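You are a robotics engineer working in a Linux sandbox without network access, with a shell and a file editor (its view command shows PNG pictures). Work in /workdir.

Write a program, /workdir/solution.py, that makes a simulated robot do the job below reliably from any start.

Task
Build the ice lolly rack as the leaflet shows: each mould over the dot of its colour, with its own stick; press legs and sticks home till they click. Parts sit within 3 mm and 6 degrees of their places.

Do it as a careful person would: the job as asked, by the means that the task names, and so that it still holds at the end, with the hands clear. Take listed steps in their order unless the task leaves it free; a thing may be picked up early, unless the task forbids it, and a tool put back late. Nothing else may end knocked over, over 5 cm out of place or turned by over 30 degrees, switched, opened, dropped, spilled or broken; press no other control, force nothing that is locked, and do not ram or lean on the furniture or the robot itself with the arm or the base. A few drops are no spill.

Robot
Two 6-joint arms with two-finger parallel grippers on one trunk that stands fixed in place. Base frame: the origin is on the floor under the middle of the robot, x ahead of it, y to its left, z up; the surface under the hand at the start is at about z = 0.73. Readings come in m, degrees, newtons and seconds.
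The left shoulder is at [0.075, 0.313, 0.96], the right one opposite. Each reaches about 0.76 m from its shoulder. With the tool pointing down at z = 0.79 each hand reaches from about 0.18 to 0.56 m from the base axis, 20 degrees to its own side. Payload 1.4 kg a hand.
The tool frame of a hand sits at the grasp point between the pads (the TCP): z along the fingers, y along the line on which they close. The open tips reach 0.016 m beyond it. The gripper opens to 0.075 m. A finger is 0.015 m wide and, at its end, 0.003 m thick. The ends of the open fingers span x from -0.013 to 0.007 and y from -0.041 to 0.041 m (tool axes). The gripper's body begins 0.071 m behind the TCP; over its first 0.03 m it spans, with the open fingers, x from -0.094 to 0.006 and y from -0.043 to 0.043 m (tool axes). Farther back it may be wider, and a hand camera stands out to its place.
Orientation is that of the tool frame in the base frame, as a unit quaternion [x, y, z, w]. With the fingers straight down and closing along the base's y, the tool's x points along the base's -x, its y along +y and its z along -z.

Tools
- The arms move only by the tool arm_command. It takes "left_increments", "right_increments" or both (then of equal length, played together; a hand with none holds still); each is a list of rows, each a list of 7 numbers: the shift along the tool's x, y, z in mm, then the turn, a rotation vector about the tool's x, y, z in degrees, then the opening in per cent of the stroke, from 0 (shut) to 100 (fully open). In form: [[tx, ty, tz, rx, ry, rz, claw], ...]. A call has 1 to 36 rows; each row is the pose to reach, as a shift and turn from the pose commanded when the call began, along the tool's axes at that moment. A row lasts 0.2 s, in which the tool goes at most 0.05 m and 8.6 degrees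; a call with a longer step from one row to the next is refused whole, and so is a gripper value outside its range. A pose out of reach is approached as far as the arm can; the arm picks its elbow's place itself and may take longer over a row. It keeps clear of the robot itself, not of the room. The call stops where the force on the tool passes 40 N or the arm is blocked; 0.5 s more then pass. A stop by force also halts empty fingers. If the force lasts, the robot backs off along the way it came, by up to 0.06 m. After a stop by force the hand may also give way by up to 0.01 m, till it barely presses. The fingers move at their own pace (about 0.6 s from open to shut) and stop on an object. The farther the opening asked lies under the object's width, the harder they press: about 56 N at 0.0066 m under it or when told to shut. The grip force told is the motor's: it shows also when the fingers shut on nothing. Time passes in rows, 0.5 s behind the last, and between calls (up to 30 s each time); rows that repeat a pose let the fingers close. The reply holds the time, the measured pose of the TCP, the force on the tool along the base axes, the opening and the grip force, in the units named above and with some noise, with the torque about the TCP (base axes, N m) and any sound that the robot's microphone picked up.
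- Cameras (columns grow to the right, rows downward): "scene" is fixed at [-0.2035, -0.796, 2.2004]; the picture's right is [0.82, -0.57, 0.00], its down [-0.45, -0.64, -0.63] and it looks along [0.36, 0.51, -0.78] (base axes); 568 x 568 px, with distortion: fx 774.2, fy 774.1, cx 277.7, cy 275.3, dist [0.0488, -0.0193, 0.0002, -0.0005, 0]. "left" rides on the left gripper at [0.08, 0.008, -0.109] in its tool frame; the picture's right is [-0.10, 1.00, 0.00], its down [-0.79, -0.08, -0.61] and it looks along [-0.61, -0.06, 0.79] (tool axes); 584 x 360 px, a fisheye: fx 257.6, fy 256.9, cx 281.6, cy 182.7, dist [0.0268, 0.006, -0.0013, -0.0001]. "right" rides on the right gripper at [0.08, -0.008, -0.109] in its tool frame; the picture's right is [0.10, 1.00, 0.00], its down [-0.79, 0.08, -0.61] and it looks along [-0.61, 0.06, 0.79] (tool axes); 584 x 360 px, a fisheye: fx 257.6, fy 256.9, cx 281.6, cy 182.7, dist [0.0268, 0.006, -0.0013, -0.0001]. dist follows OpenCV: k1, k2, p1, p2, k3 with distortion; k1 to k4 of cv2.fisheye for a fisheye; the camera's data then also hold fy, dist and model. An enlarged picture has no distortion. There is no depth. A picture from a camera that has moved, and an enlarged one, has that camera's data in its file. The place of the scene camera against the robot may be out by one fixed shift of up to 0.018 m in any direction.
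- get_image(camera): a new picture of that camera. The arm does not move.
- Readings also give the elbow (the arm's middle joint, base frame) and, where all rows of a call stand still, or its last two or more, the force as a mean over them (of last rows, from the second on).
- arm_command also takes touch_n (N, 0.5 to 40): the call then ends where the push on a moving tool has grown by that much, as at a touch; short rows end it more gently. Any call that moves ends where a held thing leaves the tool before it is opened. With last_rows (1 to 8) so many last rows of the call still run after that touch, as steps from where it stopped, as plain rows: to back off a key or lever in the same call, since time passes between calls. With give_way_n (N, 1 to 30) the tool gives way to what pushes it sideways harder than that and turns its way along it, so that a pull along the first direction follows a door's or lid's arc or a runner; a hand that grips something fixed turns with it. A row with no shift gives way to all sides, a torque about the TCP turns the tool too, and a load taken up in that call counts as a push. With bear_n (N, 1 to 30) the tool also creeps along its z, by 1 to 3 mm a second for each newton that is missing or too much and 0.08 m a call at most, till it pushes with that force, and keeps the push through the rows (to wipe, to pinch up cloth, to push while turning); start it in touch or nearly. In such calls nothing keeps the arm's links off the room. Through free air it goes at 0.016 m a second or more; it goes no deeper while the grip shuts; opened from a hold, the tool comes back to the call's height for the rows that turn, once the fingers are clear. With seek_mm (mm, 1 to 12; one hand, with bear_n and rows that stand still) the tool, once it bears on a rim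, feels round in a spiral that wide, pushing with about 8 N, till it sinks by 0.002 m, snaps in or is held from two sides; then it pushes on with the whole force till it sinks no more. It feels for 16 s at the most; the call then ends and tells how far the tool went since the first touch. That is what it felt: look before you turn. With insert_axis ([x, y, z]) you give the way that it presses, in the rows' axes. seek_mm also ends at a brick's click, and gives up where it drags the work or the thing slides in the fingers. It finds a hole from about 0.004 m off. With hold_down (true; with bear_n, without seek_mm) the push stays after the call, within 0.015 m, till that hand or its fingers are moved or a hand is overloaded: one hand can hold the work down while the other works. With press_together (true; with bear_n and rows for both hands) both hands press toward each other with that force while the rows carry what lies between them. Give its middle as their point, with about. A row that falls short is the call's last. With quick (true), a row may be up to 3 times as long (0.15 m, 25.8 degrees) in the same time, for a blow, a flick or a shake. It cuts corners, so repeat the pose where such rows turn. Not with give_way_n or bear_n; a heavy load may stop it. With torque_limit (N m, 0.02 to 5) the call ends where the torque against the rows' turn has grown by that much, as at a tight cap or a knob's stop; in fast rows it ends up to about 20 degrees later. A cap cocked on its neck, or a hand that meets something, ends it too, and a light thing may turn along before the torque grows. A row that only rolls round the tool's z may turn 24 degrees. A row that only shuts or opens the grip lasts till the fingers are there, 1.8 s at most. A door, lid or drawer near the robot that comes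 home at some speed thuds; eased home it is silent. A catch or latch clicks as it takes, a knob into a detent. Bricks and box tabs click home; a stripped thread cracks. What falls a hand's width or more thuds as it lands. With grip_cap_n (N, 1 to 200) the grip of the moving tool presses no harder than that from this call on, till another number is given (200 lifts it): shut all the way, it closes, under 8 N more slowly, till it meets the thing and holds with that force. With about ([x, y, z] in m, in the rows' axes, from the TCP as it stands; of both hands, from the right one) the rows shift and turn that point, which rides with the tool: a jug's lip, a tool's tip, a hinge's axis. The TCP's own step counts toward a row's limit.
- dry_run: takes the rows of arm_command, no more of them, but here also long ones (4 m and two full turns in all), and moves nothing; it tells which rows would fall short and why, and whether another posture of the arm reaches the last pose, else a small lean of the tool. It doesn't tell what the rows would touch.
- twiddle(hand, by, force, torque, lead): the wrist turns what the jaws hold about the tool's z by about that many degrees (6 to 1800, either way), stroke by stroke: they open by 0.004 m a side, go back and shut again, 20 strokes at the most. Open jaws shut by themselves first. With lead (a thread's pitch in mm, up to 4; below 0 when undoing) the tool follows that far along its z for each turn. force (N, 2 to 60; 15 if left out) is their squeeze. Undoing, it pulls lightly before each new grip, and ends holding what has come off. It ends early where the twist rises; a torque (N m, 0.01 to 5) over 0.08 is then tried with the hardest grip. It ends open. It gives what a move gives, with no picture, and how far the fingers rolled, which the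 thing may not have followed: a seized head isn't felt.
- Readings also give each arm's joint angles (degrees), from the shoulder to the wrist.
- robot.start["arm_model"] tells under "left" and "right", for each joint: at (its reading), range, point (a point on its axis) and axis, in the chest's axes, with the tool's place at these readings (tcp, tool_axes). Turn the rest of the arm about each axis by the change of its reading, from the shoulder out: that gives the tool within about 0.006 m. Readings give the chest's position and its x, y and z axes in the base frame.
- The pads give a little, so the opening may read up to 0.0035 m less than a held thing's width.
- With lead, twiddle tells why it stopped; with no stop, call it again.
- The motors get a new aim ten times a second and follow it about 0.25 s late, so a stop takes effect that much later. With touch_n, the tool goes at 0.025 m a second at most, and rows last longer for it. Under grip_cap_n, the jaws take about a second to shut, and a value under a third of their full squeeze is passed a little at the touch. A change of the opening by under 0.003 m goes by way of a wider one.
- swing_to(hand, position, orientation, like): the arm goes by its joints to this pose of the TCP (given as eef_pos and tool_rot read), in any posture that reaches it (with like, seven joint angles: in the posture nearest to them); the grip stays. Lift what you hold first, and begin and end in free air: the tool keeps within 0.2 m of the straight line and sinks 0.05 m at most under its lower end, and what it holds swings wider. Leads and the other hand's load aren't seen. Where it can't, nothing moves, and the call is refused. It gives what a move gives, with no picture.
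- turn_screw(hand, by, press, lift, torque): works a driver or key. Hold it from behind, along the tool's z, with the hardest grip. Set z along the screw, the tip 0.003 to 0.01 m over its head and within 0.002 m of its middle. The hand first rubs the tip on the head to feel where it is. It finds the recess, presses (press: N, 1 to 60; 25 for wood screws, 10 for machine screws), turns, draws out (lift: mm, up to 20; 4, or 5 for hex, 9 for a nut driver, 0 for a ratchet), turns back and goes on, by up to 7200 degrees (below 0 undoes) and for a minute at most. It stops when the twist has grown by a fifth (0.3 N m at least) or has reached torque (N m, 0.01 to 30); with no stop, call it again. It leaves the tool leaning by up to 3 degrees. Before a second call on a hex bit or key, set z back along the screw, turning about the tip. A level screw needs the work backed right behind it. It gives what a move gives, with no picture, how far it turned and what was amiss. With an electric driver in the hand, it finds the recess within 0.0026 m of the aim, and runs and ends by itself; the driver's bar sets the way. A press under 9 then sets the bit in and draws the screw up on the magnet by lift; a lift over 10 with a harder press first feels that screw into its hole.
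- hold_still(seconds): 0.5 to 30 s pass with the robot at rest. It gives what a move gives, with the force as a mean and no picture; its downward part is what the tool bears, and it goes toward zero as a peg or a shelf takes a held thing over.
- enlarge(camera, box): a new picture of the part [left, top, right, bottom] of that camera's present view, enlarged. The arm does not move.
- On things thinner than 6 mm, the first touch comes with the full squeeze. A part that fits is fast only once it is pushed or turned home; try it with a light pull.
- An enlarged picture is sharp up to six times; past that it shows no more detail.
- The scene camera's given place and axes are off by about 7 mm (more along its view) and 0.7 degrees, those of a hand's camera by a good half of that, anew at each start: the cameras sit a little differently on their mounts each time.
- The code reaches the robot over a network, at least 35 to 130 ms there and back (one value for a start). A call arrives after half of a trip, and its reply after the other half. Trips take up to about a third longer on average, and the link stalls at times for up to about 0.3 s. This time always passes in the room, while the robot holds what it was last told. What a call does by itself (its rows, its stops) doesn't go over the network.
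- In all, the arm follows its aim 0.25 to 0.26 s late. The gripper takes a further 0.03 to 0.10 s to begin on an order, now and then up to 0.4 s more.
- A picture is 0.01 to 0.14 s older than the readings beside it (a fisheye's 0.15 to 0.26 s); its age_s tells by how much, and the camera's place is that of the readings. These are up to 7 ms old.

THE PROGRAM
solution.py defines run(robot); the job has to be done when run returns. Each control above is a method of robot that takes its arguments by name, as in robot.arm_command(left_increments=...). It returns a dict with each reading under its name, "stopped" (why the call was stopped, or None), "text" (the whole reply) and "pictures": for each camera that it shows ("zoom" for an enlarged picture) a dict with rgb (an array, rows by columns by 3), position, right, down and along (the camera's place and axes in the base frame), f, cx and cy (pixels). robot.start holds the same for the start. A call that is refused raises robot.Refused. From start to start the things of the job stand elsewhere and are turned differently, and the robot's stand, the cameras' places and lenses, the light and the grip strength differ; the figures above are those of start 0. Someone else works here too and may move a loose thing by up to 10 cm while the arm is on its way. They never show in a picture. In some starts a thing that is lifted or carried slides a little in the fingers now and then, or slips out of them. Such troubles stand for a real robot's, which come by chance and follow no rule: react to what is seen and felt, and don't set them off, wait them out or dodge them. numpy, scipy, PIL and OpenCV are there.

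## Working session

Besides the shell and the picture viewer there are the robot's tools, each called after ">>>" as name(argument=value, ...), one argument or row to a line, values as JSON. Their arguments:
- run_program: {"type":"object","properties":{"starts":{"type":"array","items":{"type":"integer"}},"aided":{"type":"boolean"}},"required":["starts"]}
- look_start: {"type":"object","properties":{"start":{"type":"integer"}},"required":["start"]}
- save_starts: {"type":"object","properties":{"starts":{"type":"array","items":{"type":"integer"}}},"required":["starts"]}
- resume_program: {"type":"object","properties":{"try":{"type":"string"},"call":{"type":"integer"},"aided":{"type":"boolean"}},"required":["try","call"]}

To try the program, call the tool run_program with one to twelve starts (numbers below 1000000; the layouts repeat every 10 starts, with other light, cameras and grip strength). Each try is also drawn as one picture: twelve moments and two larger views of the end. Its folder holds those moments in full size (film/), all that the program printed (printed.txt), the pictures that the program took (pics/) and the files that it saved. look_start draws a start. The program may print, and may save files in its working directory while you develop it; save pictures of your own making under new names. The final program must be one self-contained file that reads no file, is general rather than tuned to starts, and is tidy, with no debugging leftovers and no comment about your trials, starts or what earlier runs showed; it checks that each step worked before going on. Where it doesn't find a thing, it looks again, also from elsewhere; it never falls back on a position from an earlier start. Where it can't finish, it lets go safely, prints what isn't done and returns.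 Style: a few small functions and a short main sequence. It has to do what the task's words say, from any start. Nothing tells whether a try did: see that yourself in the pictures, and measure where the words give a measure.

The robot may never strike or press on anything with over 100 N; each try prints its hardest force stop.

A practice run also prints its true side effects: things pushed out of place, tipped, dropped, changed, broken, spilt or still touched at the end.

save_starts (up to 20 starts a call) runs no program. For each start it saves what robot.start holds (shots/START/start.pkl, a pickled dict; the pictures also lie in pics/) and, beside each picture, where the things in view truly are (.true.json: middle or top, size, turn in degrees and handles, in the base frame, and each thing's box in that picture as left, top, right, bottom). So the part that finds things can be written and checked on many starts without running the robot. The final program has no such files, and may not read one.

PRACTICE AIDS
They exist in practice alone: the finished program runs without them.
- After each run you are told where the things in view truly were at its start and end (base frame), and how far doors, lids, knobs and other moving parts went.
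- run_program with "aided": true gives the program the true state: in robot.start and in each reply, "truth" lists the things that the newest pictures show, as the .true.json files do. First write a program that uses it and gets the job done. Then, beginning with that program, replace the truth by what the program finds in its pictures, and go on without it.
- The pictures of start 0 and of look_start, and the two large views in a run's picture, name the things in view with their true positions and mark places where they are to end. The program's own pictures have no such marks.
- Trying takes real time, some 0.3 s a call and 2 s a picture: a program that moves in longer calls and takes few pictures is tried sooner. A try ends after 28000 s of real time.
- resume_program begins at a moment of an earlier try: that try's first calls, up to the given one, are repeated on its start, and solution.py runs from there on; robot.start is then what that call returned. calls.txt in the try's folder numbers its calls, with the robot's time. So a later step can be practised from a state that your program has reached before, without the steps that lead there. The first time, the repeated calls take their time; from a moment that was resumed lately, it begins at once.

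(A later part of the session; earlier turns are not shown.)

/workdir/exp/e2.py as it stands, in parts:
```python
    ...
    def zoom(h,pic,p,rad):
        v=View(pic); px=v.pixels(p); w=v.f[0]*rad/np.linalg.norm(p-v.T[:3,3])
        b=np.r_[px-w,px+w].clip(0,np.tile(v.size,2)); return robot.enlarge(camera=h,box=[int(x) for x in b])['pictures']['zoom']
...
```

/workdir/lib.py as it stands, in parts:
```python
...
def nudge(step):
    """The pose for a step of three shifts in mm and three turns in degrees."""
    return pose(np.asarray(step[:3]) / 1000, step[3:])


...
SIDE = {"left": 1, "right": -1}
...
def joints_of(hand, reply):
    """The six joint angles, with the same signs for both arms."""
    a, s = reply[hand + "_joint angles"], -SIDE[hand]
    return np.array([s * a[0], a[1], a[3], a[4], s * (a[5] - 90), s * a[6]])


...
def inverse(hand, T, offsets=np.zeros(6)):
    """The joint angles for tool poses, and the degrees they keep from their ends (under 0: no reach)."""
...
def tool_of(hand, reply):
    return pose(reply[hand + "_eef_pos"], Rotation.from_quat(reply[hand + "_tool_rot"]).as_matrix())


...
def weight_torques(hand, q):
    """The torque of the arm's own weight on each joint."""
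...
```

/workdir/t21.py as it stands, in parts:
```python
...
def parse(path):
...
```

```bash
cd /workdir; cat exp/devlog.py exp/e9.py fake.py lg.sh dev2.py; ls runs; du -sh runs; df -h /workdir | tail -1
```

```text
import pickle, time, traceback, os, json
np.set_printoptions(precision=2,suppress=True,linewidth=170)
BUDGET=[9e9]; _N=[0]; _ROOM=[None]; LOG=open('log.txt','w')
def note(*a,view=None,draw=()):
    f=lambda x: '%.4g'%x if isinstance(x,float) else str(x)
    tag=''
    if view is not None:
        from PIL import Image
        im=view.rgb.copy()
        for T,s in draw:
            for p in outline(view,s,T)[1]: cv2.circle(im,tuple(np.rint(p*16).astype(int)),14,(255,0,255),-1,cv2.LINE_AA,4)
        _N[0]+=1; tag='[%03d]'%_N[0]; Image.fromarray(im).save('n%03d.jpg'%_N[0],quality=88)
    r=_ROOM[0]; print('#%d t%.0f r%.0f c%.0f'%(r.robot.n,r.reply['t'],time.time()-r.robot.t0,time.process_time()) if r else '',*map(f,a),tag,file=LOG,flush=True)
class Logged:
    def __init__(self, robot):
        self._r=robot; self.start=robot.start; self.Refused=robot.Refused; self.n=0; self.t0=time.time(); self.f=open('replies.txt','w'); self.tf=open('truth.jsonl','w')
    def __getattr__(self,name):
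        def f(**k):
            if time.time()-self.t0>BUDGET[0]: raise TimeoutError('budget')
            r=getattr(self._r,name)(**k); self.n+=1
            if name in('get_image','enlarge') and r.get('truth'): print(json.dumps([self.n,r['truth']],default=str),file=self.tf,flush=True)
            short={a:(b if not a.endswith('increments') else (len(b),b[-1])) for a,b in k.items()}
            print('##',self.n,name,short,'\n',r['text'] if name not in('get_image','enlarge') else '',file=self.f,flush=True)
            return r
        return f
def show(tag,arm,nose):
    r=arm.room.reply
    note('  ',tag,offset(arm,nose)*1e3,turn_of(inv(arm.load.goal)@arm.tool@arm.in_hand),r[arm.hand+'_force'],arm.room.sounds)
def dump(room,name):
    d=dict(robot_pose=room.robot_pose,reply={k:v for k,v in room.reply.items() if k!='pictures'},n=room.robot.n,
      arms=[dict({k:v for k,v in a.__dict__.items() if k not in('room','load')},load=room.parts.index(a.load) if a.load else None) for a in room.arms],
      parts=[{k:v for k,v in p.__dict__.items() if k not in('kind','shape','onto')} for p in room.parts])
    for a in d['arms']:
        v=copy.copy(a['fisheye']); v.smooth=v.depth=v.rgb=None; v.maps={}; a['fisheye']=v.__dict__
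    pickle.dump(d,open('state_%04d_%s.pkl'%(room.robot.n,name.replace(' ','_')),'wb'))
def restore(robot,path):
    d=pickle.load(open(path,'rb'))
    room=Room.__new__(Room); room.robot=robot; room.reply={**d['reply']}; room.random=np.random.default_rng(0); room.sounds=''; room.robot_pose=d['robot_pose']; robot.n=d['n']
    room.fixed=GROUND+WOODWORK+PALE_THINGS; room.arms=[]; room.steps=leaflet_steps(list(COLOURS)); room.parts=sum(room.steps,[])
    if len(d['parts'])==16:
        for p,s in zip(room.parts[1:],d['parts']): p.pose,p.score=s['pose'],s['score']
    else:
        for p,s in zip(room.parts,d['parts']): p.__dict__.update(s)
    for s in d['arms']:
        a=Arm.__new__(Arm); a.__dict__.update(s); a.room=room; v=View.__new__(View); v.__dict__.update(s['fisheye']); a.fisheye=v; a.load=None if s['load'] is None else room.parts[s['load']]; room.arms.append(a); a.__dict__.setdefault('aim',tool_of(a.hand,room.reply)); a.__dict__.setdefault('in_hand',None)
    _ROOM[0]=room
    return room
_run=run; _init=Room.__init__
def _init2(self,robot): _init(self,robot); _ROOM[0]=self
Room.__init__=_init2
def run(robot):
    try: _run(Logged(robot))
    except Exception: traceback.print_exc(file=LOG); LOG.flush(); print('CRASH')
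BUDGET[0]=32*60
def dev_step(room,part,most=3):
    while not part.done and part.failures<most:
        note("=====", part.name, part.failures)
        try: bring(room,part)
        except Trouble as trouble:
            note("TROUBLE",trouble); part.failures+=1; get_clear(room,keep=part.failures<most)
def build(room,steps):
    for part in sum(steps[1:4],[]):
        if part.kind.name!='plate' or all(p.done for p in steps[2]): dev_step(room,part)
    order=np.random.default_rng(int(time.time()*1e3)).permutation(6)
    for k in order:
        m,s=steps[4][k],steps[5][k]
        if steps[3][0].done: dev_step(room,m,2)
        if m.done: dev_step(room,s,2)
        elif not steps[3][0].done:
            try:
                note('===== trial',s.name); locate(room,s); arm=ready_hand(fetch(room,s)); note('READY'); put_down(arm)
            except Trouble as trouble: note("TROUBLE",trouble); get_clear(room,keep=False)
"""offline kinematic stand-in: perception stubbed, planning real"""
import sys, os, time, pickle, traceback
sys.path.insert(0,'/workdir')
import lib
from dev import *
T0=time.time()
class Fake:
    Refused=RuntimeError
    def __init__(s,start,room): s.start=start; s.room=room; s.n=0; s.t=0; s.aim={h:tool_of(h,start) for h in SIDE}; s.open={h:.075 for h in SIDE}; s.stop={h:0 for h in SIDE}; s.pics=0; s.text=''
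    def reply(s):
        r=dict(stopped=None,text=s.text,t=s.t); s.text=''
        for h,T in s.aim.items():
            q,sp=inverse(h,T); sg=-SIDE[h]
            if sp<-2: print('   !!! joint limit',h,q,sp)
            r[h+'_eef_pos']=T[:3,3]; r[h+'_tool_rot']=Rotation.from_matrix(T[:3,:3]).as_quat(); r[h+'_opening']=max(s.open[h],s.stop[h]); r[h+'_force']=np.zeros(3)
            r[h+'_joint angles']=[sg*q[0],q[1],0,q[2],q[3],90+sg*q[4],sg*q[5]]
        s.n+=1; return r
    def arm_command(s,**k):
        for h in SIDE:
            rows=k.get(h+'_increments')
            if rows:
                P=np.array([np.eye(4)]+[nudge(r[:6]) for r in rows]); far,ang=gap(P[:-1],P[1:])
                assert far.max()<=.05 and ang.max()<=8.6 and len(rows)<=36,(far,ang)
                s.aim[h]=s.aim[h]@P[-1]; s.open[h]=rows[-1][6]/100*.075; s.t+=.2*len(rows)+.65
                if s.open[h]>s.stop[h]+.002 and s.open[h]>0 and getattr(s,'held',{}).get(h): s.stop[h]=0; s.held[h]=False
        return s.reply()
    def hold_still(s,seconds): s.t+=seconds+.15; return s.reply()
def note(*a,view=None,draw=()):
    f=lambda x: '%.4g'%x if isinstance(x,float) else str(x)
    if a[0] in('watch','onto','pre-grasp','sits','inspect','gripped'): return
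    print('#%d t%.0f c%.0f'%(R.robot.n,R.robot.t,time.time()-T0),*map(f,a),flush=True)
def show(tag,arm,nose):
    if tag.startswith('press'): arm.room.sounds+='heard: snap' if arm.load.kind.clicks else ''
lib.note=note; lib.show=show; lib.dump=lambda *a:None
def look(self,points=None):
    self.room.call('hold_still',seconds=.5); self.room.robot.pics+=1; self.room.robot.n+=1
    v=View.__new__(View); v.T=self.camera_at(self.read,self.errors); v.size=np.array([584,360]); v.f=self.fisheye.f; v.centre=self.fisheye.centre; v.dist=self.fisheye.dist; return v
Arm.look=look
lib.fit=lambda shape,look,T,*a,**k:(T,.95,np.eye(6))
lib.best_fit=lambda shape,look,starts,*a,**k:(starts[0],.95,np.eye(6))
def push(self,T,point,force,rows):
    if force[2]<-2.9: T=held_at(self,np.zeros(3),np.zeros(3))
    self.follow(np.linspace(self.q,self.solve(T)[0],rows+1)[1:])
Arm.push=push
_grasp=lib.grasp
def grasp(arm,part,grip,width,*a):
    _so=arm.set_opening
    def so(o,**k):
        if o==0: R.robot.stop[arm.hand]=width-.001; R.robot.held[arm.hand]=True
        _so(o,**k)
    arm.set_opening=so
    try: return _grasp(arm,part,grip,width,*a)
    finally: del arm.set_opening
lib.grasp=grasp
def setup(i):
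    global R
    room=load(i); room.views=None; F=pickle.load(open(f'/workdir/v/found{i}.pkl','rb'))
    room.steps=leaflet_steps(list(COLOURS)); room.parts=sum(room.steps,[])
    for p,k in zip(room.parts[1:],(13,14,15,12,*range(12))):
        T=F[k]; h=clearance(carry_balls(T[None],p.shape.balls),room.fixed)[0]; p.pose=shifted(T,-Z*min(h,0)); p.score=.9
    room.robot=Fake(room.robot.start,room); room.robot.held={}; room.reply=room.robot.reply(); R=room
    return room
if __name__=='__main__':
  for i in map(int,sys.argv[1:]):
    room=setup(i); print('LAYOUT',i); T0=time.time()
    try: build(room,room.steps)
    except Exception: traceback.print_exc(file=sys.stdout)
    print('END',i,[p.name for p in room.parts if not p.done],'calls',room.robot.n,'pics',room.robot.pics,'t',round(room.robot.t),'cpu',round(time.time()-T0),flush=True)
#!/bin/bash
# lg.sh run from to : compact log
awk -v a=$2 -v b=$3 '{n=substr($1,2)+0; if(n>=a&&n<=b){$2="";$3="";$4=""; print}}' runs/$1/log.txt | sed -E 's/np.float64//g; s/([0-9]\.[0-9]{2})[0-9]+/\1/g; s/ +/ /g' | awk '{k=$0; sub(/\[[0-9][0-9][0-9]\]$/,"",k); if(k!=p) print; p=k}' | cut -c1-${4:-130}
from dev import *
import lib, io, re, time
exec(open('/workdir/exp/devlog.py').read().split("def restore")[0].replace("LOG=open('log.txt','w')","LOG=sys.stdout"))
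exec("def restore"+open('/workdir/exp/devlog.py').read().split("def restore")[1].split("_run=run")[0])
class R0:
    Refused=RuntimeError; n=0; t0=0
def state(run,pat,k=0):
    f=sorted(glob.glob(f'/workdir/runs/{run}/state_*{pat}*.pkl'))[k]; return restore(R0(),f)
002_start1
003_start1
004_start6
005_start9
006_start10
007_start10
008_start10
008_start11
009_start10
009_start11
010_start10
010_start11
010_start12
010_start13
010_start14
010_start15
010_start16
010_start17
010_start18
010_start19
011_start10
011_start11
011_start12
011_start13
011_start14
011_start15
011_start16
011_start17
011_start18
011_start19
012_start9
013_start7
014_start7
015_start7
016_start7
017_start7
018_start7
019_start20
019_start22
019_start23
019_start24
019_start25
019_start26
019_start27
019_start29
846M	runs
/dev/vda        252G  2.3G   79G   3% /
```

```bash
cd /workdir; ls runs/019_start25 | head -50; ls runs/019_start25 | wc -l; cat runs/019_start25/printed.txt | tail; ./lg.sh 019_start25 0 1000 150 | head -150
```

```text
calls.txt
film
film.png
log.txt
n001.jpg
n002.jpg
n003.jpg
n004.jpg
n005.jpg
n006.jpg
n007.jpg
n008.jpg
n009.jpg
n010.jpg
n011.jpg
n012.jpg
n013.jpg
n014.jpg
n015.jpg
n016.jpg
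n017.jpg
n018.jpg
n019.jpg
n020.jpg
n021.jpg
n022.jpg
n023.jpg
n024.jpg
n025.jpg
n026.jpg
n027.jpg
n028.jpg
n029.jpg
n030.jpg
n031.jpg
n032.jpg
n033.jpg
n034.jpg
n035.jpg
n036.jpg
n037.jpg
n038.jpg
n039.jpg
n040.jpg
n041.jpg
n042.jpg
n043.jpg
n044.jpg
n045.jpg
n046.jpg
108
CRASH
#145 [('base', 1.0), ('pan', 0.76), ('leg', 0.72), ('leg', 0.84), ('plate', 0.93), ('red mould', 0.8), ('orange mould', 0.7), ('yellow mould', 0.82), 
#145 ===== pan 0
#151 inspect 0.96 [001]
#151 try right 1.53 [ 1. 1. -7.68 24.88 226.63 -2.01 -2.63]
#156 pre-grasp 0.89 [ 1.1 -2.33 -2.12 -0.04 -1.2 0.02] [002]
#159 gripped [ 0.8 -0.71 0.23 0.29 0.11 -0.07] 0.05 0.05
#160 own right 0.58 pass None
#169 watch 0.77 [ 0.58 -0.67 -2.36 0.43 0.23 0.11] 0.05 [003]
#169 onto 0.81 [-0.15 0.76 -0.56 0.04 -0.01 0.06] [005]
#170 over [-5.75 -6.56 16.49] [-2.29 5.09 -0.14] [-1.1, 0.6, -0.3]
#171 low [-4.07 -2.43 13.43] [-1.25 4.72 0.08] [-2.9, -0.3, 1.2]
#172 feel [0. 0.] [-5.08 -0.14 12.22] [-0.73 5.95 0.32] [-1.9, -1.7, 2.5]
#173 feel [0.7 0.7] [-5.22 -0.22 10.79] [-0.55 6.49 0.26] [-1.3, -2.4, 3.6]
#174 feel [1.4 1.4] [-4.67 -0.04 10.36] [-0.3 6.45 0.54] [-2.8, -3.4, 2.0]
#175 feel [2. 2.] [ 0.94 -0.09 5.9 ] [-1.19 4.89 0.2 ] [-4.2, -2.2, 1.2]
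#176 upright [ 1.5 -1.71 1.56] [-0.08 -0.11 0.07] [1.9, 1.3, -0.1]
#177 press 3 [ 2.75 -3.19 2.08] [-0.03 -0.09 0.06] [3.3, 2.0, 1.0]
#178 press 5 [ 2.7 -3.22 1.62] [-0.03 -0.1 0.04] [-1.2, 0.3, 4.6]
#179 relaxed [ 2.55 -3.56 1.41] [-0.14 -0.04 -0. ] [0.3, 0.7, 0.1]
#183 sits pan 0.88 [1.43 0.7 1.91 0.2 0.75 0.92] [007]
#183 ===== leg 0
#191 inspect 0.90 [008]
#191 try left 0.37 [ 1. 1. -2.59 26.11 180.62 0.57 2.72]
#195 pre-grasp 0.82 [-1.39 0.43 -0.97 -0.29 0.4 -0.69] [009]
#198 gripped [ 0.27 -0.49 -0.38 -0.03 0.13 -0.03] 0.05 0.05
#199 own left 6.8e-05 pass None
#203 watch 0.5 [-0.34 0.34 -0.75 -0.16 0.78 -2.57] 0.05 [010]
#203 onto 0.52 [ 0.68 -0.44 0.35 0.01 -0. 0.05] [011]
#204 over [-3.28 -4.15 20.51] [-8.1 4.88 0.13] [-0.6, 0.5, 0.1]
#205 low [-2.31 -4.39 12.9 ] [-8.11 4.78 0.12] [1.3, -0.1, 1.6]
#206 feel [0. 0.] [-0.63 -2.65 12.85] [-8.1 4.67 0.22] [2.0, -2.1, 4.4]
#207 feel [0.7 0.7] [ 1.54 -0.01 12.02] [-7.94 4.6 0.2 ] [-1.3, 0.0, 3.4]
#208 feel [1.4 1.4] [0.71 1.4 5. ] [-7.42 4.74 0.05] [5.5, -4.7, 0.7]
#209 upright [ 0.28 -0.33 3.05] [-0.66 0.41 0.02] [2.9, -0.6, 0.1]
#210 press 4 [-0.12 -0.76 1.44] [-0.44 0.29 0.08] [-0.5, -0.2, 3.4] heard: snap
#211 relaxed [0.06 0.09 1.6 ] [-0.25 0.16 0.29] [-1.7, -0.1, -0.4] heard: snapheard: pop
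#215 sits leg 0 [-0. 0. 0. 0. 0. -0.] [012]
#225 find rack 0.80 [013]
#231 sits leg 0.75 [ 0.97 -0.28 1.83 0.71 0.03 0.04] [014]
#231 ===== leg 0
#238 inspect 0.89 [015]
#238 try right 0.60 [ 1. 0. 0.61 24.85 130.89 3.55 2.96]
#245 pre-grasp 0.90 [-2.13 0.19 -0.84 -0.06 -0.03 0.32] [016]
#248 gripped [ 1.07 0.66 0.25 -0.02 0.21 0.1 ] 0.05 0.05
#249 own right 0.27 pass None
#258 watch 0.83 [-0.09 -0. -0.76 -3.69 1.28 -3.09] 0.05 [017]
#258 onto 0.90 [-0.94 -0.41 -0.26 0.01 0. 0.03] [019]
#259 over [-3.94 -4.3 18.32] [-7.88 5. 0.2 ] [-1.6, -0.8, -0.6]
#260 low [-1.32 -3.19 13.53] [-7.69 4.42 0.16] [-1.0, -0.6, 0.9]
#261 feel [0. 0.] [-0.77 -0.56 5.26] [-7.86 4.99 0.19] [1.0, -1.2, 2.5]
#262 upright [ 0.21 -1.16 3.19] [-0.39 0.34 -0.21] [1.1, 0.1, 0.9]
#263 press 4 [ 0.7 -1.2 2.4] [-0.14 -0.07 0.33] [0.9, 1.5, 4.1] heard: snap
#264 relaxed [ 0.68 -1.52 2.22] [-0.26 -0.04 0.25] [0.4, 0.9, 0.8] heard: snap
#268 sits leg 0.84 [-0.05 -0.12 1.26 0.24 -0.02 -0.01] [021]
#268 ===== plate 0
#277 inspect 0.99 [022]
#277 try left 0.53 [ 1. 1. 0.65 -4.03 195.67 -3.47 1.85]
#284 pre-grasp 0.90 [ 0.39 -0.38 -1.13 0.13 0.07 -0.21] [023]
#288 gripped [ 0.82 0.53 -0.64 -0.21 0.01 -0.17] 0.05 0.05
#289 own left 0.10 pass None
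#297 watch 0.82 [ 0.75 -0.73 -1.01 3.24 -0.28 -2.03] 0.05 [024]
#297 onto 0.82 [-0.59 0.45 0.94 0. 0.01 0. ] [026]
#298 over [-5.59 4.06 18.27] [-6.23 -4.18 0. ] [0.9, -2.3, 0.1]
#299 low [-6. 5.05 13.54] [-6.44 -4.36 0.15] [0.9, 0.0, 1.1]
#300 feel [ 0. -0.] [-5.67 2.6 8.7 ] [-6.6 -4.1 0.2] [-2.5, 1.8, 2.0]
#301 over 2 [-9.01 4.12 25.43] [-3.59 -5.28 -0.53] [-0.2, 1.6, 1.1]
#302 low [-8.07 -1.4 22.27] [-2.89 -5.55 -0.93] [-0.4, 0.6, 1.0] heard: pop
#303 feel [0. 0.] [-6.16 0.09 18.3 ] [-1.8 -5.67 -0.5 ] [-5.8, 6.7, 2.8] heard: popheard: snap
#304 feel [0.7 0.7] [-3.91 1.09 17.97] [-1.58 -5.73 -0.08] [2.1, -1.1, 4.7] heard: popheard: snap
#305 feel [1.4 1.4] [ 5.2 6.44 17.87] [-0.96 -6.85 1.03] [-0.1, -0.8, 4.5] heard: popheard: snapheard: pop
#306 relaxed [ 1.58 8.35 14.23] [-0.35 -6.47 1.09] [-0.5, 0.4, -0.8] heard: popheard: snapheard: pop
#310 sits plate 0.03 [ 0.37 -0.48 0.61 0.09 0.85 0.11] [028]
#321 find rack 0.57 [029]
#327 sits plate 0.66 [-0.67 -2.81 8.07 1.75 -2.1 -0.97] [030]
#327 TROUBLE the plate does not sit in its place
#327 ===== plate 1
#336 inspect 0.93 [031]
#336 try right 0.50 [ 1. 0. 1.2 -11.74 153.35 -0.62 -1. ]
#341 pre-grasp 0.85 [ 0.84 -1.23 -0.2 -0.05 -0.16 -0.33] [032]
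#344 gripped [-0.64 0.05 -1.22 -0.11 -0.04 -0.04] 0.05 0.05
#345 own right 0.08 pass None
#353 watch 0.87 [-0.75 -0.79 0.04 0.46 0.05 0.91] 0.05 [033]
#353 onto 0.76 [ 0.42 -0.31 -1.01 0.04 -0.01 -0.06] [035]
#354 over [-5.69 -4.35 18.9 ] [ 6.31 -4.44 -0.17] [1.2, 1.3, -0.3]
#355 low [-2.99 -4.34 15.47] [ 6.54 -5.41 -0.38] [2.0, 1.3, 2.7]
#356 feel [0. 0.] [-3.21 -1.66 9.25] [ 6.37 -4.76 -0.07] [-4.4, -2.6, 2.2]
#357 over 2 [-4.65 -3.68 25.12] [ 3.31 -5.29 0.18] [-5.9, -4.3, 2.4]
#358 low [-4.31 3.78 25.59] [ 3.27 -6.06 0.87] [3.2, 1.0, 2.1]
#359 feel [ 0. -0.] [-2.37 4.48 23.54] [ 2.83 -5.9 0.56] [-1.1, -1.0, 4.7]
#360 feel [ 0.7 -0.7] [-0.92 4.03 23.45] [ 2.78 -5.87 0.18] [-0.9, 0.2, 5.3]
#361 feel [ 1.4 -1.4] [ 2.33 1.37 23.3 ] [ 2.35 -6.01 -0.29] [-3.2, -0.5, 4.6]
#362 relaxed [ 0.38 1.22 18.02] [ 2.1 -5.9 -0.18] [-3.3, -0.9, -0.5]
#370 watch 0.87 [-3.26 0.27 0.85 -0.29 1.95 -0.69] 0.05 [037]
#370 onto 0.74 [0.99 1.73 0.57 0.05 0. 0.15] [039]
#371 over [-4.37 2.31 17.16] [-6.97 -4.58 0.31] [1.3, 0.5, -0.6]
#372 low [-0.88 6.96 16.28] [-5.81 -5.69 0.35] [2.0, 0.9, 0.2]
#373 feel [ 0. -0.] [ 1.19 4.25 14.32] [-6.12 -5.61 0.13] [-1.1, -0.6, 2.8]
#374 feel [ 0.7 -0.7] [ 3.56 -1.21 9.69] [-6.96 -5.45 -0.15] [-0.1, 0.9, 2.3]
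#375 over 2 [-1.29 -0.05 16.75] [-3.78 -4.43 -0.19] [2.3, 1.4, -1.1]
#376 low [-2.8 -2.8 10.44] [-2.28 -4.22 -0.76] [3.0, 2.1, -0.1]
#377 feel [0. 0.] [-2.9 -2.36 8.82] [-1.58 -3.83 -0.41] [-1.0, 0.1, 2.9]
#378 upright [ 0.25 -6.11 4.79] [-1.48 -1.21 -0.38] [-2.2, -0.8, 0.4]
#379 press 3 [ 0.58 -6.69 2.93] [-0.61 -0.28 -0.21] [0.6, 0.9, 1.9]
#380 press 5 [ 0.61 -6.38 2.15] [-0.49 -0.14 -0.25] [-2.3, -0.4, 4.7]
#381 relaxed [ 0.38 -6.15 2.28] [-0.38 -0.09 -0.23] [3.8, 3.3, -1.9]
#385 sits plate 0.52 [-0.36 0.59 1.71 -0.54 -0. -1.06] [041]
#385 ===== green mould 0
#394 inspect 0.88 [042]
#394 try left 3.56 [ 1. 0. -7.34 -46.03 116.51 -6.95 -2.36]
#399 pre-grasp 0.86 [ 1.05 2.08 -1.26 0.22 -0.18 -0.06] [043]
#402 gripped [-0.27 0. -0.11 0.23 -0.03 0.09] 0.03 0.03
#403 own left 28.69 pass ((2.93), (0.03), array([ 0. , 8.83, 21.3 , 92.88, 92.88, -50.29]), array([-137.62, -131.19, 116.32, -28.55, 15.64, 173.6 ]))
#414 watch 0.96 [-5.54 2.57 -1.98 9.62 -0.14 2.32] 0.03 [044]
#414 own left 28.62 pass ((3.11), (0.03), array([ 0. , 8.83, 21.3 , 92.88, 92.88, -50.29]), array([-125.64, -83.7 , 117.56, 32.43, 11.1 , -167.02]))
#422 watch 0.96 [ 2.19 -0.69 -2.17 0.29 2.03 -0.23] 0.03 [046]
#426 pre-grasp 0.89 [-0.07 0.74 -0.99 -0.6 0.67 -0.14] [048]
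#429 gripped [ 0. -0.56 -0.14 0.07 0.28 -0.28] 0.03 0.03
#431 own right 0.56 pass None
#438 watch 0.93 [ 0.35 -1.59 -0.25 0.61 0.83 -0.08] 0.03 [049]
#438 onto 0.88 [ 0.2 -7.72 0.04 -0.03 -0. -0.28] [051]
#440 upright [0.33 0.17 1.83] [-0.14 0.07 0.07] [1.2, 0.7, 1.4]
#441 press 3 [0.66 0.28 2.25] [ 0.14 -0.03 0.09] [1.3, -0.1, 3.5]
#442 press 5 [0.91 0.63 2.27] [ 0.01 -0.09 0.2 ] [0.7, 0.3, 4.4]
#443 relaxed [0.79 1.08 1.92] [ 0.12 -0.08 0.24] [-0.7, -1.2, 0.1]
#447 sits green mould 0.84 [ 0.88 1.14 0.38 0.36 -0.12 0.5 ] [053]
#447 ===== green stick 0
#456 inspect 0.93 [054]
#456 try right 3.07 [ 1. 0. -3.23 -26.97 261.77 4.94 -0.5 ]
#456 try right 3.09 [ 1. 0. -3.47 -30.3 261.65 5.95 1.4 ]
#456 try right 3.11 [ 1. 0. -17.26 -46.8 250.04 0.44 -0.01]
#461 pre-grasp 0.76 [ 0.31 1.31 -0.65 0.08 0.22 0.06] [055]
#464 gripped [0.95 0.36 0.55 0.03 0.08 0.2 ] 0.01 0.01
#465 own right 38.61 pass ((2.37), (0.00), array([ -5.72, -0. , 35.09, -173.48, -0. , 48.02]), array([-116.36, -82.62, 147.36, -24.76, -28.59, -161.09
#475 watch 0.97 [-2.39 1.85 -0.56 0.12 0.96 0.31] 0.01 [056]
#478 pre-grasp 1 [-0.82 -0.19 -0.35 0.49 0.16 0.03] [058]
#481 gripped [ 0.75 0.95 0.57 -0.35 0.28 0.05] 0.00 0.00
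#483 own left 0.12 pass None
#490 watch 0.89 [ 0.5 1.2 -2.99 -0.6 -0.49 -0.41] 0.00 [059]
#490 onto 0.89 [-0.49 4.03 1.7 -0. -0. 0. ] [061]
#491 over [ 4.78 3.27 17.38] [ 2.79 -4.51 -0.08] [0.4, -0.9, 0.5] heard: snap, snap
#492 low [5.39 2.85 8.85] [ 2.54 -4.69 -0.06] [0.7, -0.5, 1.6] heard: snap, snap
#493 feel [-0. -0.] [4. 1.27 7.97] [ 2.81 -5. 0.17] [-3.2, 4.1, 1.7] heard: snap, snap
#494 feel [-0.7 -0.7] [ 3.1 -2.38 8.57] [ 2.44 -4.93 -0.17] [-0.3, 2.5, 3.7] heard: snap, snapheard: pop, pop
#495 feel [-1.4 -1.4] [-3.45 -6.43 2.76] [ 1.8 -3.5 -0.53] [0.4, 1.8, 1.8] heard: snap, snapheard: pop, popheard: snap
#496 relaxed [-2.57 -4.66 3.25] [ 2.06 -3.62 -0.51] [-1.8, 2.7, -1.3] heard: snap, snapheard: pop, popheard: snap
#500 sits green stick 0.60 [ 1.08 -2.08 1.15 0.1 -0.99 -0.15] [063]
#500 ===== orange mould 0
#508 inspect 0.85 [064]
#508 try right 1.56 [ 1. 1. 5.8 14.29 227.03 2.31 1.34]
#514 pre-grasp 0.99 [ 1.15 -0.41 -2.2 -0.27 1.59 0.33] [065]
```

View /workdir/start0/pics/000_scene.png

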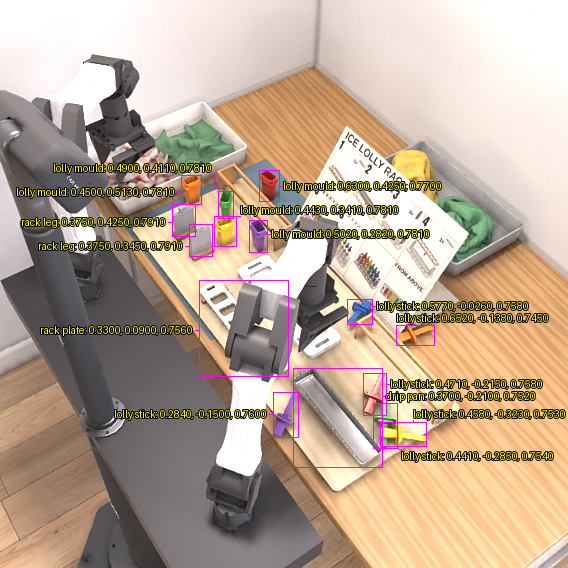

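```bash
cd /workdir; sed -n 200,204p runs/019_start25/calls.txt | cut -c1-400; echo; grep -A22 '^## 210 ' runs/019_start25/replies.txt; cat t21.py; cat t26.py; cat dev.py
```

```text
200 354.7 s arm_command
201 357.9 s arm_command
202 359.0 s hold_still
203 359.1 s enlarge
204 361.9 s arm_command

## 210 arm_command {'left_increments': (5, [-1.692, -4.535, 9.281, 1.062, -0.181, -0.01, 0.0])} 
 t: 372.5
left_eef_pos: [0.4556, 0.1159, 0.7962]
left_tool_rot: [0.729, 0.684, -0.003, 0.025]
left_force: [-0.5, -0.2, 3.4]
left_torque: [0.03, -0.23, -0.03]
left_opening: 0.055
left_grip_force: 59.2
left_joint angles: [29.7, 46.9, 0.0, 80.8, 49.8, 88.8, -63.9]
left_elbow: [0.2466, 0.196, 1.1375]
right_eef_pos: [0.1768, -0.4617, 1.0674]
right_tool_rot: [0.509, 0.844, -0.072, 0.151]
right_force: [-0.4, -0.7, -0.3]
right_torque: [-0.01, -0.01, 0.0]
right_opening: 0.064
right_grip_force: 0.0
right_joint angles: [-55.2, -19.9, 0.0, 100.2, 80.5, 90.5, 6.9]
right_elbow: [0.0204, -0.2431, 1.2088]
left joints allow a turn about the tool's z of: [50.0, -190.0]
chest position: [-0.0001, -0.0, 0.9599]
chest axes: [[1.0, 0.0, 0.0001], [0.0, 1.0, 0.0], [-0.0001, 0.0, 1.0]]
heard: snap
## 211 arm_command {'left_increments': (6, [-0.132, 6.187, -10.223, -1.439, -0.174, -0.066, 0.0])} 
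from dev import *
import re, ast
def parse(path):
    out=[]
    for blk in open(path).read().split('## ')[1:]:
        head,*lines=blk.split('\n'); n,name,args=head.split(' ',2); d={'n':int(n),'name':name,'args':ast.literal_eval(args.strip())}
        for l in lines:
            if ': ' in l:
                k,v=l.strip().split(': ',1)
                try: d[k]=ast.literal_eval(v)
                except Exception: d[k]=v
        out.append(d)
    return out
def jac(hand,q):
    fr=link_frames(hand,q); p=fr[-1][:3,3]; J=[]
    for F,ax in zip(fr,(Z,Y,Y,Y,-X,Z)):
        a=F[:3,:3]@ax; J.append(np.r_[np.cross(a,p-F[:3,3]),a])
    return np.array(J)
if __name__=='__main__':
    R=parse('runs/013_start7/replies.txt')
    print(R[0].keys())
    ims=[]
    for hand in SIDE:
        C=tool_of(hand,R[0]) if hand+'_increments' not in R[0]['args'] else None
        rows=[]; cmd=np.eye(4); 
        for d in R:
            if d['name']=='arm_command' and hand+'_increments' in d['args']:
                if 'bear_n' in d['args']: break
                cmd=cmd@nudge(d['args'][hand+'_increments'][1][:6])
            if hand+'_eef_pos' in d and (d['name']=='hold_still' or hand+'_increments' in d['args']): rows.append((d,cmd.copy()))
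        hs=[(d,c) for d,c in rows if d['name']=='hold_still']
        Ts=np.array([tool_of(hand,d) for d,c in hs]); cs=np.array([c for d,c in hs])
        e=np.array([step_of(T@inv(c)) for T,c in zip(Ts,cs)])
        print(hand,len(hs)); print(e[::4])
from dev2 import *
D=[]
for s in (20,22,23,24,25,26,27,29):
    room=state(f'019_start{s}','surveyed')
    for a in room.arms:
        read,seen,w=(np.array(c) for c in zip(*a.sightings)); e=a.errors
        f=lambda x,dq=0:(w@step_of(a.footing(x)@forward(a.hand,read+a.slack(read,x)+dq)@a.mount@nudge(x[18:])@inv(seen))[...,None])[...,0]
        r0=f(e); J=np.stack([(f(e+1e-3*ERROR_SPREAD*v)-r0)/1e-3 for v in np.eye(24)],-1); Jq=np.stack([(f(e,1e-3*v)-r0)/1e-3 for v in np.eye(6)],-1)
        D.append(dict(read=read,r0=r0,J=J,Jq=Jq,x0=(e-USUAL_ERRORS)/ERROR_SPREAD,tau=weight_torques(a.hand,read),w=w,name=(s,a.hand)))
pickle.dump(D,open('v/cal.pkl','wb'))
def test(feats,name,spread=0.0):
    rows=[];rhs=[];n=len(D);F=len(feats)
    A=np.zeros((0,24*n+F));b=[]
    for i,d in enumerate(D):
        M=np.zeros((66+24,24*n+F)); M[:66,24*i:24*i+24]=d['J'].reshape(66,24); M[66:,24*i:24*i+24]=np.eye(24)
        for k,(j,fn) in enumerate(feats): M[:66,24*n+k]=(d['Jq'][...,j]*fn(d,j)[:,None]).ravel()
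        A=np.vstack([A,M]); b=np.r_[b,-d['r0'].ravel(),-d['x0']]
    x=np.linalg.lstsq(A,b,rcond=None)[0]; r=A@x-b
    sd=np.sqrt(np.diag(np.linalg.pinv(A.T@A))[24*n:])
    print(name,'chi2 %.0f'%(r@r),'coef',x[24*n:].round(3)*100,'+-',sd*100)
test([],'none')
dirn=lambda d,j:np.sign(np.diff(d['read'][:,j],prepend=d['read'][0,j]))
test([(j,dirn) for j in range(6)],'dir')
for t0 in (.01,.05,.2): test([(j,lambda d,j:np.tanh(d['tau'][:,j]/t0)) for j in range(1,6)],'sign%g'%t0)
test([(j,dirn) for j in range(6)]+[(j,lambda d,j:np.tanh(d['tau'][:,j]/.05)) for j in range(1,6)],'both')
for k in (1,2,3):
  test([(j,lambda d,j:np.sin(k*np.radians(d['read'][:,j]))) for j in range(6)]+[(j,lambda d,j:np.cos(k*np.radians(d['read'][:,j]))) for j in range(6)],'harm%d'%k)
print(np.percentile(np.vstack([d['tau'] for d in D]),[5,25,50,75,95],axis=0))
from lib import *
import json, pickle, glob, os, sys
from PIL import Image
np.set_printoptions(precision=2,suppress=True,linewidth=170)
def loadpic(p):
    d=json.load(open(p[:-4]+'.json')); d['rgb']=np.array(Image.open(p).convert('RGB')); return d
def save(p,a): Image.fromarray(np.ascontiguousarray(a).astype(np.uint8)).save(p)
def rect(v,O,u,w,ur,wr,s=4,grid=10):
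    """plane O + a*u + b*w ; a to the right, b up; ranges in mm"""
    a=np.arange(ur[0]*s,ur[1]*s)/s; b=np.arange(wr[1]*s,wr[0]*s,-1)/s
    P=np.array(O)+a[None,:,None]*np.array(u)/1e3+b[:,None,None]*np.array(w)/1e3
    px=v.pixels(P).astype(np.float32); im=cv2.remap(v.rgb,px[...,0],px[...,1],cv2.INTER_CUBIC)
    if grid:
        o=im.copy()
        for g in range(-1000,1000,grid):
            x=int((g-ur[0])*s); y=int((wr[1]-g)*s)
            cv2.line(o,(x,0),(x,9999),(0,0,255),1); cv2.line(o,(0,y),(9999,y),(0,0,255),1)
        im=cv2.addWeighted(im,.78,o,.22,0)
        for g in range(-1000,1000,grid*2):
            x=int((g-ur[0])*s); y=int((wr[1]-g)*s)
            cv2.putText(im,str(g),(x+1,10),0,.35,(255,0,0)); cv2.putText(im,str(g),(1,y-1),0,.35,(255,0,0))
    return im
def tile(ims,cols):
    h=max(i.shape[0] for i in ims); w=max(i.shape[1] for i in ims); rows=-(-len(ims)//cols)
    o=np.zeros((h*rows,w*cols,3),np.uint8)
    for k,i in enumerate(ims): o[k//cols*h:k//cols*h+i.shape[0],k%cols*w:k%cols*w+i.shape[1]]=i
    return o
def draw(v,items,scale=1,col=(255,0,255)):
    im=cv2.resize(v.rgb,None,fx=scale,fy=scale,interpolation=cv2.INTER_CUBIC)
    for T,shape in items:
        _,px,n,_=outline(v,shape,T)
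        for p in (px+.5)*scale-.5: cv2.circle(im,tuple(np.rint(p*16).astype(int)),12,col,-1,cv2.LINE_AA,4)
    return im
class FakeRobot:
    Refused=RuntimeError
    def __init__(self,start): self.start=start
def mkview(d):
    v=View.__new__(View); v.__dict__.update(d); v.maps={}
    if v.smooth is None: v.smooth=cv2.GaussianBlur(v.rgb.astype(np.float32),(0,0),.8); v.depth=v.depth.astype(np.float32)
    return v
def load(i,run='011'):
    d=pickle.load(open(f'/workdir/runs/{run}_start{10+i}/data.pkl','rb')); room=Room(FakeRobot(d['start'])); room.robot_pose=d['robot_pose']
    for a,s in zip(room.arms,d['arms']): a.__dict__.update(s)
    room.fixed=GROUND+WOODWORK+PALE_THINGS
    room.views=[mkview(v) for h,v in d['views']]; room.fingers=[(h,mkview(v),T,w) for h,v,T,w in d['fingers']]
    tr={}
    for f in glob.glob(f'/workdir/shots/{i}/pics/*.true.json'):
        for t in json.load(open(f))['things']: tr[(t['name'],tuple(t['centre']))]=t
    c=[t for t in tr.values() if t['name']=='rack plate'][0]['centre']; room.origin=np.array([c[0]+.125,c[1],.759])
    room.truth=[dict(t,at=np.array(t['centre'])-room.origin) for t in tr.values()]
    return room
def plot(series,title='',size=(400,300)):
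    im=np.full((size[1],size[0],3),255,np.uint8); P=np.vstack([np.c_[x,y] for x,y in series]); lo,hi=P.min(0),P.max(0); rng=np.random.default_rng(0)
    f=lambda p:np.rint([20,size[1]-20]+(p-lo)/(hi-lo+1e-9)*[size[0]-40,40-size[1]]).astype(int)
    z=f(np.zeros(2)); cv2.line(im,(int(z[0]),0),(int(z[0]),999),(200,200,200)); cv2.line(im,(0,int(z[1])),(999,int(z[1])),(200,200,200))
    for x,y in series:
        c=tuple(int(a) for a in rng.integers(0,220,3)); p=f(np.c_[x,y]); cv2.polylines(im,[p],False,c,1,cv2.LINE_AA)
        for q in p: cv2.circle(im,tuple(map(int,q)),2,c,-1)
    cv2.putText(im,f'{title} x {lo[0]:.2f}..{hi[0]:.2f} y {lo[1]:.2f}..{hi[1]:.2f}',(5,12),0,.42,(0,0,0)); return im
```

```bash
cd /workdir; for r in 20 22 23 24 26 27 29; do echo == $r; grep -h '^heard' runs/019_start$r/replies.txt | sort | uniq -c; done; grep -n "stick" runs/019_start2[0369]/log.txt | cut -c1-150 | grep -v base | head -30; cat mont.py
```

```text
== 20
      1 heard: pop
      1 heard: snap
== 22
      3 heard: pop
      3 heard: snap
== 23
      4 heard: pop
      4 heard: snap
== 24
      5 heard: pop
      5 heard: snap
== 26
      1 heard: snap
== 27
      3 heard: pop
      3 heard: snap
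== 29
      2 heard: pop
      1 heard: pop, pop
      4 heard: snap
      1 heard: snap, pop
runs/019_start23/log.txt:143:#412 t708 r1548 c73 ===== blue stick 0 
runs/019_start23/log.txt:157:#458 t809 r1740 c96 TROUBLE the blue stick is not seen well in the hand 
runs/019_start23/log.txt:158:#458 t809 r1740 c96 ===== blue stick 1 
runs/019_start23/log.txt:162:#467 t826 r1775 c97 TROUBLE the blue stick is not seen well in the hand 
runs/019_start26/log.txt:84:#293 t504 r1064 c78 ===== trial red stick 
runs/019_start26/log.txt:96:#332 t587 r1214 c89 ===== trial blue stick 
runs/019_start26/log.txt:106:#367 t666 r1356 c105 TROUBLE the fingers have missed the blue stick 
runs/019_start26/log.txt:107:#372 t681 r1383 c105 ===== trial purple stick 
runs/019_start26/log.txt:114:#394 t718 r1441 c108 ===== trial green stick 
runs/019_start26/log.txt:127:#446 t821 r1625 c115 TROUBLE the fingers have missed the green stick 
runs/019_start26/log.txt:128:#452 t836 r1650 c116 ===== trial orange stick 
runs/019_start26/log.txt:138:#488 t915 r1792 c127 TROUBLE the fingers have missed the orange stick 
runs/019_start26/log.txt:139:#496 t938 r1833 c128 ===== trial yellow stick 
runs/019_start29/log.txt:130:#374 t631 r1378 c83 ===== red stick 0 
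runs/019_start29/log.txt:165:#450 t783 r1709 c105 ===== red stick 1 
import sys
from PIL import Image, ImageDraw
def mont(out, files, cols=3, scale=1.0):
    ims=[Image.open(f).convert('RGB') for f in files]
    w=int(max(i.width for i in ims)*scale); h=int(max(i.height for i in ims)*scale)
    rows=(len(ims)+cols-1)//cols
    W=Image.new('RGB',(w*cols,h*rows))
    for k,(im,f) in enumerate(zip(ims,files)):
        im=im.resize((int(im.width*scale),int(im.height*scale)),Image.LANCZOS)
        ImageDraw.Draw(im).text((3,3),f.split('/')[-1],fill=(255,0,0))
        W.paste(im,((k%cols)*w,(k//cols)*h))
    W.save(out)
if __name__=='__main__':
    mont(sys.argv[1],sys.argv[4:],int(sys.argv[2]),float(sys.argv[3]))
```

```bash
cd /workdir; cat > t27.py <<'EOF'
from t21 import *
import sys
def samples(run,hand):
    R=parse(f'runs/{run}/replies.txt'); out=[]; cmd=None; prev=None
    for i,d in enumerate(R):
        if hand+'_eef_pos' not in d: continue
        key=hand+'_increments'
        q=(joints_of(hand,d)+inverse(hand,tool_of(hand,d))[0])/2
        if key in d['args']:
            bad=any('out of reach' in str(v) or 'out of reach' in k or 'stopped' in k for k,v in d.items())
            if cmd is None or bad:
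                if len(out)>25: break
                cmd=tool_of(hand,d); out=[]
            else: cmd=cmd@nudge(d['args'][key][1][:6])
            last=(q-prev) if prev is not None else 0*q; qmove=q
            kind='move'
        elif d['name']=='hold_still' and cmd is not None: kind='still'
        else: prev=q if prev is None else prev; continue
        out.append(dict(n=d['n'],kind=kind,cmd=cmd.copy(),q=q,last=last,f=d[hand+'_force'],t=d['t'],rows=d['args'][key][0] if kind=='move' else 0)); prev=q
    return out
if __name__=='__main__':
  for run in sys.argv[1:]:
    for hand in SIDE:
        S=samples(run,hand); S=[s for s in S if s['n']<145]
        A=[s for i,s in enumerate(S) if s['kind']=='still' and S[i-1]['kind']=='move']; B=[S[i-1] for i,s in enumerate(S) if s['kind']=='still' and S[i-1]['kind']=='move']
        cmd=np.array([s['cmd'] for s in A]); q=np.array([s['q'] for s in A]); last=np.array([s['last'] for s in A]); tau=weight_torques(hand,q)
        ok=np.abs(last)>2
        def res(x): return (inverse(hand,nudge(x[:6])@cmd)[0]-q-x[6:12]*np.sign(last)-x[12:18]*tau)*ok
        x=least_squares(lambda x:np.r_[res(x).ravel(),x[12:18]*1e-3],np.zeros(18),loss='soft_l1',f_scale=.1).x
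        print(run,hand,len(A),'E',x[:6],'d',x[6:12],'sag',x[12:18],'res',np.median(np.abs(res(x)),0),'creep',np.abs(q-np.array([s['q'] for s in B])).mean(0))
EOF
OMP_NUM_THREADS=1 python3 t27.py 019_start2{0,2,3,4,5,6,7,9}
```

```text
019_start20 left 22 E [-0.34  1.13 -1.05  0.14 -0.02  0.23] d [0.06 0.13 0.18 0.06 0.2  0.17] sag [-0.    0.   -0.01 -0.13 -0.01  4.41] res [0.04 0.09 0.11 0.08 0.05 0.08] creep [0.03 0.03 0.03 0.02 0.04 0.04]
019_start20 right 24 E [-2.44  0.78  1.07 -0.04  0.13 -0.19] d [0.09 0.32 0.2  0.13 0.19 0.18] sag [ 0.   -0.   -0.01  0.33  0.14  0.91] res [0.04 0.11 0.1  0.08 0.07 0.05] creep [0.01 0.02 0.04 0.02 0.01 0.02]
019_start22 left 22 E [-20.6   20.35   4.25   1.     0.93   0.17] d [ 0.1   0.19 -0.16  0.11  0.13  0.19] sag [ 0.   -0.02  0.05 -0.08 -0.06  4.14] res [0.05 0.14 0.28 0.18 0.06 0.09] creep [0.05 0.05 0.08 0.06 0.02 0.03]
019_start22 right 24 E [ 4.5   1.51 -0.56  0.08 -0.27 -0.18] d [0.04 0.26 0.26 0.02 0.11 0.15] sag [-0.   -0.   -0.03 -0.25 -0.65 -1.07] res [0.12 0.12 0.14 0.1  0.08 0.11] creep [0.03 0.02 0.03 0.03 0.01 0.02]
019_start23 left 22 E [ 2.57  4.26 -0.6   0.24 -0.1   0.02] d [0.06 0.3  0.32 0.2  0.19 0.11] sag [-0.    0.02 -0.05  0.09 -0.08 -4.46] res [0.05 0.13 0.19 0.08 0.04 0.15] creep [0.03 0.03 0.06 0.06 0.01 0.03]
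019_start23 right 24 E [ 3.75 11.81  3.16  0.59 -0.25  0.29] d [0.06 0.22 0.03 0.02 0.11 0.14] sag [-0.   -0.02  0.   -0.11 -0.22 -2.76] res [0.05 0.08 0.19 0.15 0.03 0.09] creep [0.02 0.01 0.06 0.04 0.02 0.01]
019_start24 left 22 E [-3.7   5.23 -1.37  0.3   0.02 -0.  ] d [ 0.09  0.3  -0.09 -0.06  0.1   0.1 ] sag [-0.   -0.03  0.1  -0.17  0.32 -2.52] res [0.05 0.09 0.14 0.15 0.06 0.03] creep [0.01 0.02 0.04 0.03 0.01 0.02]
019_start24 right 24 E [-6.32  5.94  1.13  0.24  0.34 -0.24] d [0.08 0.24 0.12 0.31 0.15 0.13] sag [-0.    0.   -0.01 -0.04 -0.09 -2.08] res [0.09 0.15 0.22 0.06 0.05 0.1 ] creep [0.02 0.02 0.06 0.03 0.01 0.02]
019_start25 left 22 E [-4.56  6.01  0.69  0.33  0.25  0.14] d [0.11 0.29 0.12 0.06 0.27 0.16] sag [ 0.   -0.   -0.    0.    0.37 -3.87] res [0.08 0.06 0.12 0.12 0.02 0.1 ] creep [0.02 0.01 0.02 0.03 0.   0.02]
019_start25 right 24 E [-3.28  4.34  2.96  0.2   0.    0.22] d [0.09 0.28 0.13 0.12 0.14 0.18] sag [-0.   -0.01 -0.01  0.21 -0.06  1.69] res [0.03 0.08 0.12 0.08 0.05 0.1 ] creep [0.02 0.01 0.03 0.02 0.02 0.02]
019_start26 left 22 E [ 6.43 -0.22 -2.03 -0.   -0.38 -0.04] d [ 0.1   0.08 -0.14  0.09  0.18  0.14] sag [ 0.   -0.01 -0.04  0.28 -0.09 -3.7 ] res [0.08 0.09 0.14 0.21 0.08 0.08] creep [0.02 0.01 0.01 0.01 0.01 0.02]
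019_start26 right 24 E [-5.07  6.42  1.46  0.26  0.23 -0.01] d [-0.01  0.18  0.23  0.21  0.13  0.22] sag [-0.    0.03 -0.03 -0.36  0.02 -0.36] res [0.04 0.08 0.14 0.12 0.04 0.17] creep [0.02 0.03 0.04 0.04 0.01 0.01]
019_start27 left 22 E [-19.96  19.75   3.26   0.96   0.81   0.18] d [0.11 0.39 0.18 0.14 0.22 0.09] sag [-0.   -0.03  0.05  0.07  0.18  2.28] res [0.09 0.14 0.27 0.18 0.04 0.14] creep [0.02 0.02 0.06 0.03 0.02 0.05]
019_start27 right 24 E [ 1.33  1.46 -0.8   0.02 -0.17  0.22] d [0.09 0.24 0.17 0.22 0.24 0.1 ] sag [-0.   -0.   -0.02  0.09 -0.22  3.07] res [0.05 0.14 0.12 0.14 0.06 0.08] creep [0.02 0.01 0.02 0.02 0.01 0.03]
019_start29 left 22 E [ 1.14  5.65 -0.95  0.49 -0.07  0.17] d [0.07 0.18 0.16 0.28 0.17 0.12] sag [-0.    0.01 -0.02 -0.3  -0.26 -0.88] res [0.12 0.22 0.32 0.12 0.07 0.15] creep [0.01 0.02 0.04 0.04 0.01 0.01]
019_start29 right 24 E [ 0.02  4.53 -0.11  0.24 -0.01 -0.07] d [0.09 0.13 0.22 0.17 0.23 0.18] sag [ 0.    0.02 -0.03 -0.48  0.14 -2.64] res [0.07 0.14 0.19 0.02 0.01 0.14] creep [0.01 0.01 0.02 0.01 0.   0.01]
```

```bash
cd /workdir; cat > t28.py <<'EOF'
from t21 import *
R=parse('runs/019_start25/replies.txt')
for hand in SIDE:
    prev=None;k=0
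    for d in R[195:290]:
        if hand+'_eef_pos' not in d: continue
        moved=hand+'_increments' in d['args']
        if moved: T0=tool_of(hand,d); t0=d['t']; k=0
        elif 'T0' in dir():
            k+=1
            if k in(1,2,4,8,16): print(hand,d['n'],'%.1f'%(d['t']-t0),(tool_of(hand,d)[:3,3]-T0[:3,3])*1e3)
    del T0
EOF
python3 t28.py | head -60; ls runs/019_start25/pics | head -5; python3 -c "
from PIL import Image; import glob
for f in sorted(glob.glob('/workdir/runs/019_start25/pics/*zoom.png'))[20:32]: print(f[-20:],Image.open(f).size)"
```

```text
left 202 1.1 [ 0.2 -0.4  0.4]
left 214 1.1 [0. 0. 0.]
left 217 1.1 [0. 0. 0.]
left 221 1.1 [0.1 0.1 0.3]
left 224 1.2 [0. 0. 0.]
left 227 1.1 [-0.1  0.1 -0.2]
left 230 1.1 [0. 0. 0.]
left 234 1.1 [0.  0.  0.1]
left 237 1.1 [0. 0. 0.]
left 240 1.7 [-0.1 -0.1 -0.4]
left 241 6.6 [-0.1 -0.1 -0.4]
left 243 12.5 [-0.2 -0.1 -0.4]
left 248 19.0 [-0.2 -0.1 -0.4]
left 254 1.2 [0.1 0.  0.1]
left 257 1.1 [-0.5 -0.5  0.1]
left 259 3.2 [-0.4 -0.5  0. ]
left 261 6.5 [-0.5 -0.4  0. ]
left 265 13.6 [-0.6 -0.4 -0.1]
left 271 1.4 [ 0.   0.  -0.1]
left 272 4.2 [-0.1  0.1 -0.1]
left 275 8.2 [0.  0.1 0. ]
left 283 1.1 [ 0.1  0.2 -0.2]
right 244 1.1 [ 0.  -0.1 -0.1]
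right 252 4.6 [-0.2  0.1 -0.1]
right 253 7.2 [-0.2 -0.1 -0.2]
right 256 11.1 [-0.2  0.  -0.2]
right 267 1.1 [0. 0. 0.]
right 269 5.5 [ 0.2 -0.1  0.2]
right 273 1.1 [ 0.   0.  -0.1]
right 276 1.1 [0. 0. 0.]
right 280 1.7 [0. 0. 0.]
right 281 5.9 [-0.1 -0.1  0. ]
right 283 9.0 [-0.1 -0.1  0.1]
right 288 15.8 [-0.1 -0.1  0.1]
000_left.json
000_left.png
000_right.json
000_right.png
000_scene.json
25/pics/126_zoom.png (584, 584)
25/pics/130_zoom.png (584, 584)
25/pics/176_zoom.png (584, 584)
25/pics/179_zoom.png (584, 584)
25/pics/185_zoom.png (584, 584)
25/pics/196_zoom.png (584, 584)
25/pics/199_zoom.png (584, 584)
25/pics/215_zoom.png (584, 584)
25/pics/220_zoom.png (584, 584)
25/pics/224_zoom.png (584, 584)
25/pics/228_zoom.png (584, 584)
25/pics/237_zoom.png (584, 584)
```

```bash
cd /workdir; python3 mont.py v/a.jpg 3 0.8 runs/019_start25/n0{15,16,17,18,24,25}.jpg
```

```text
(no output)
```

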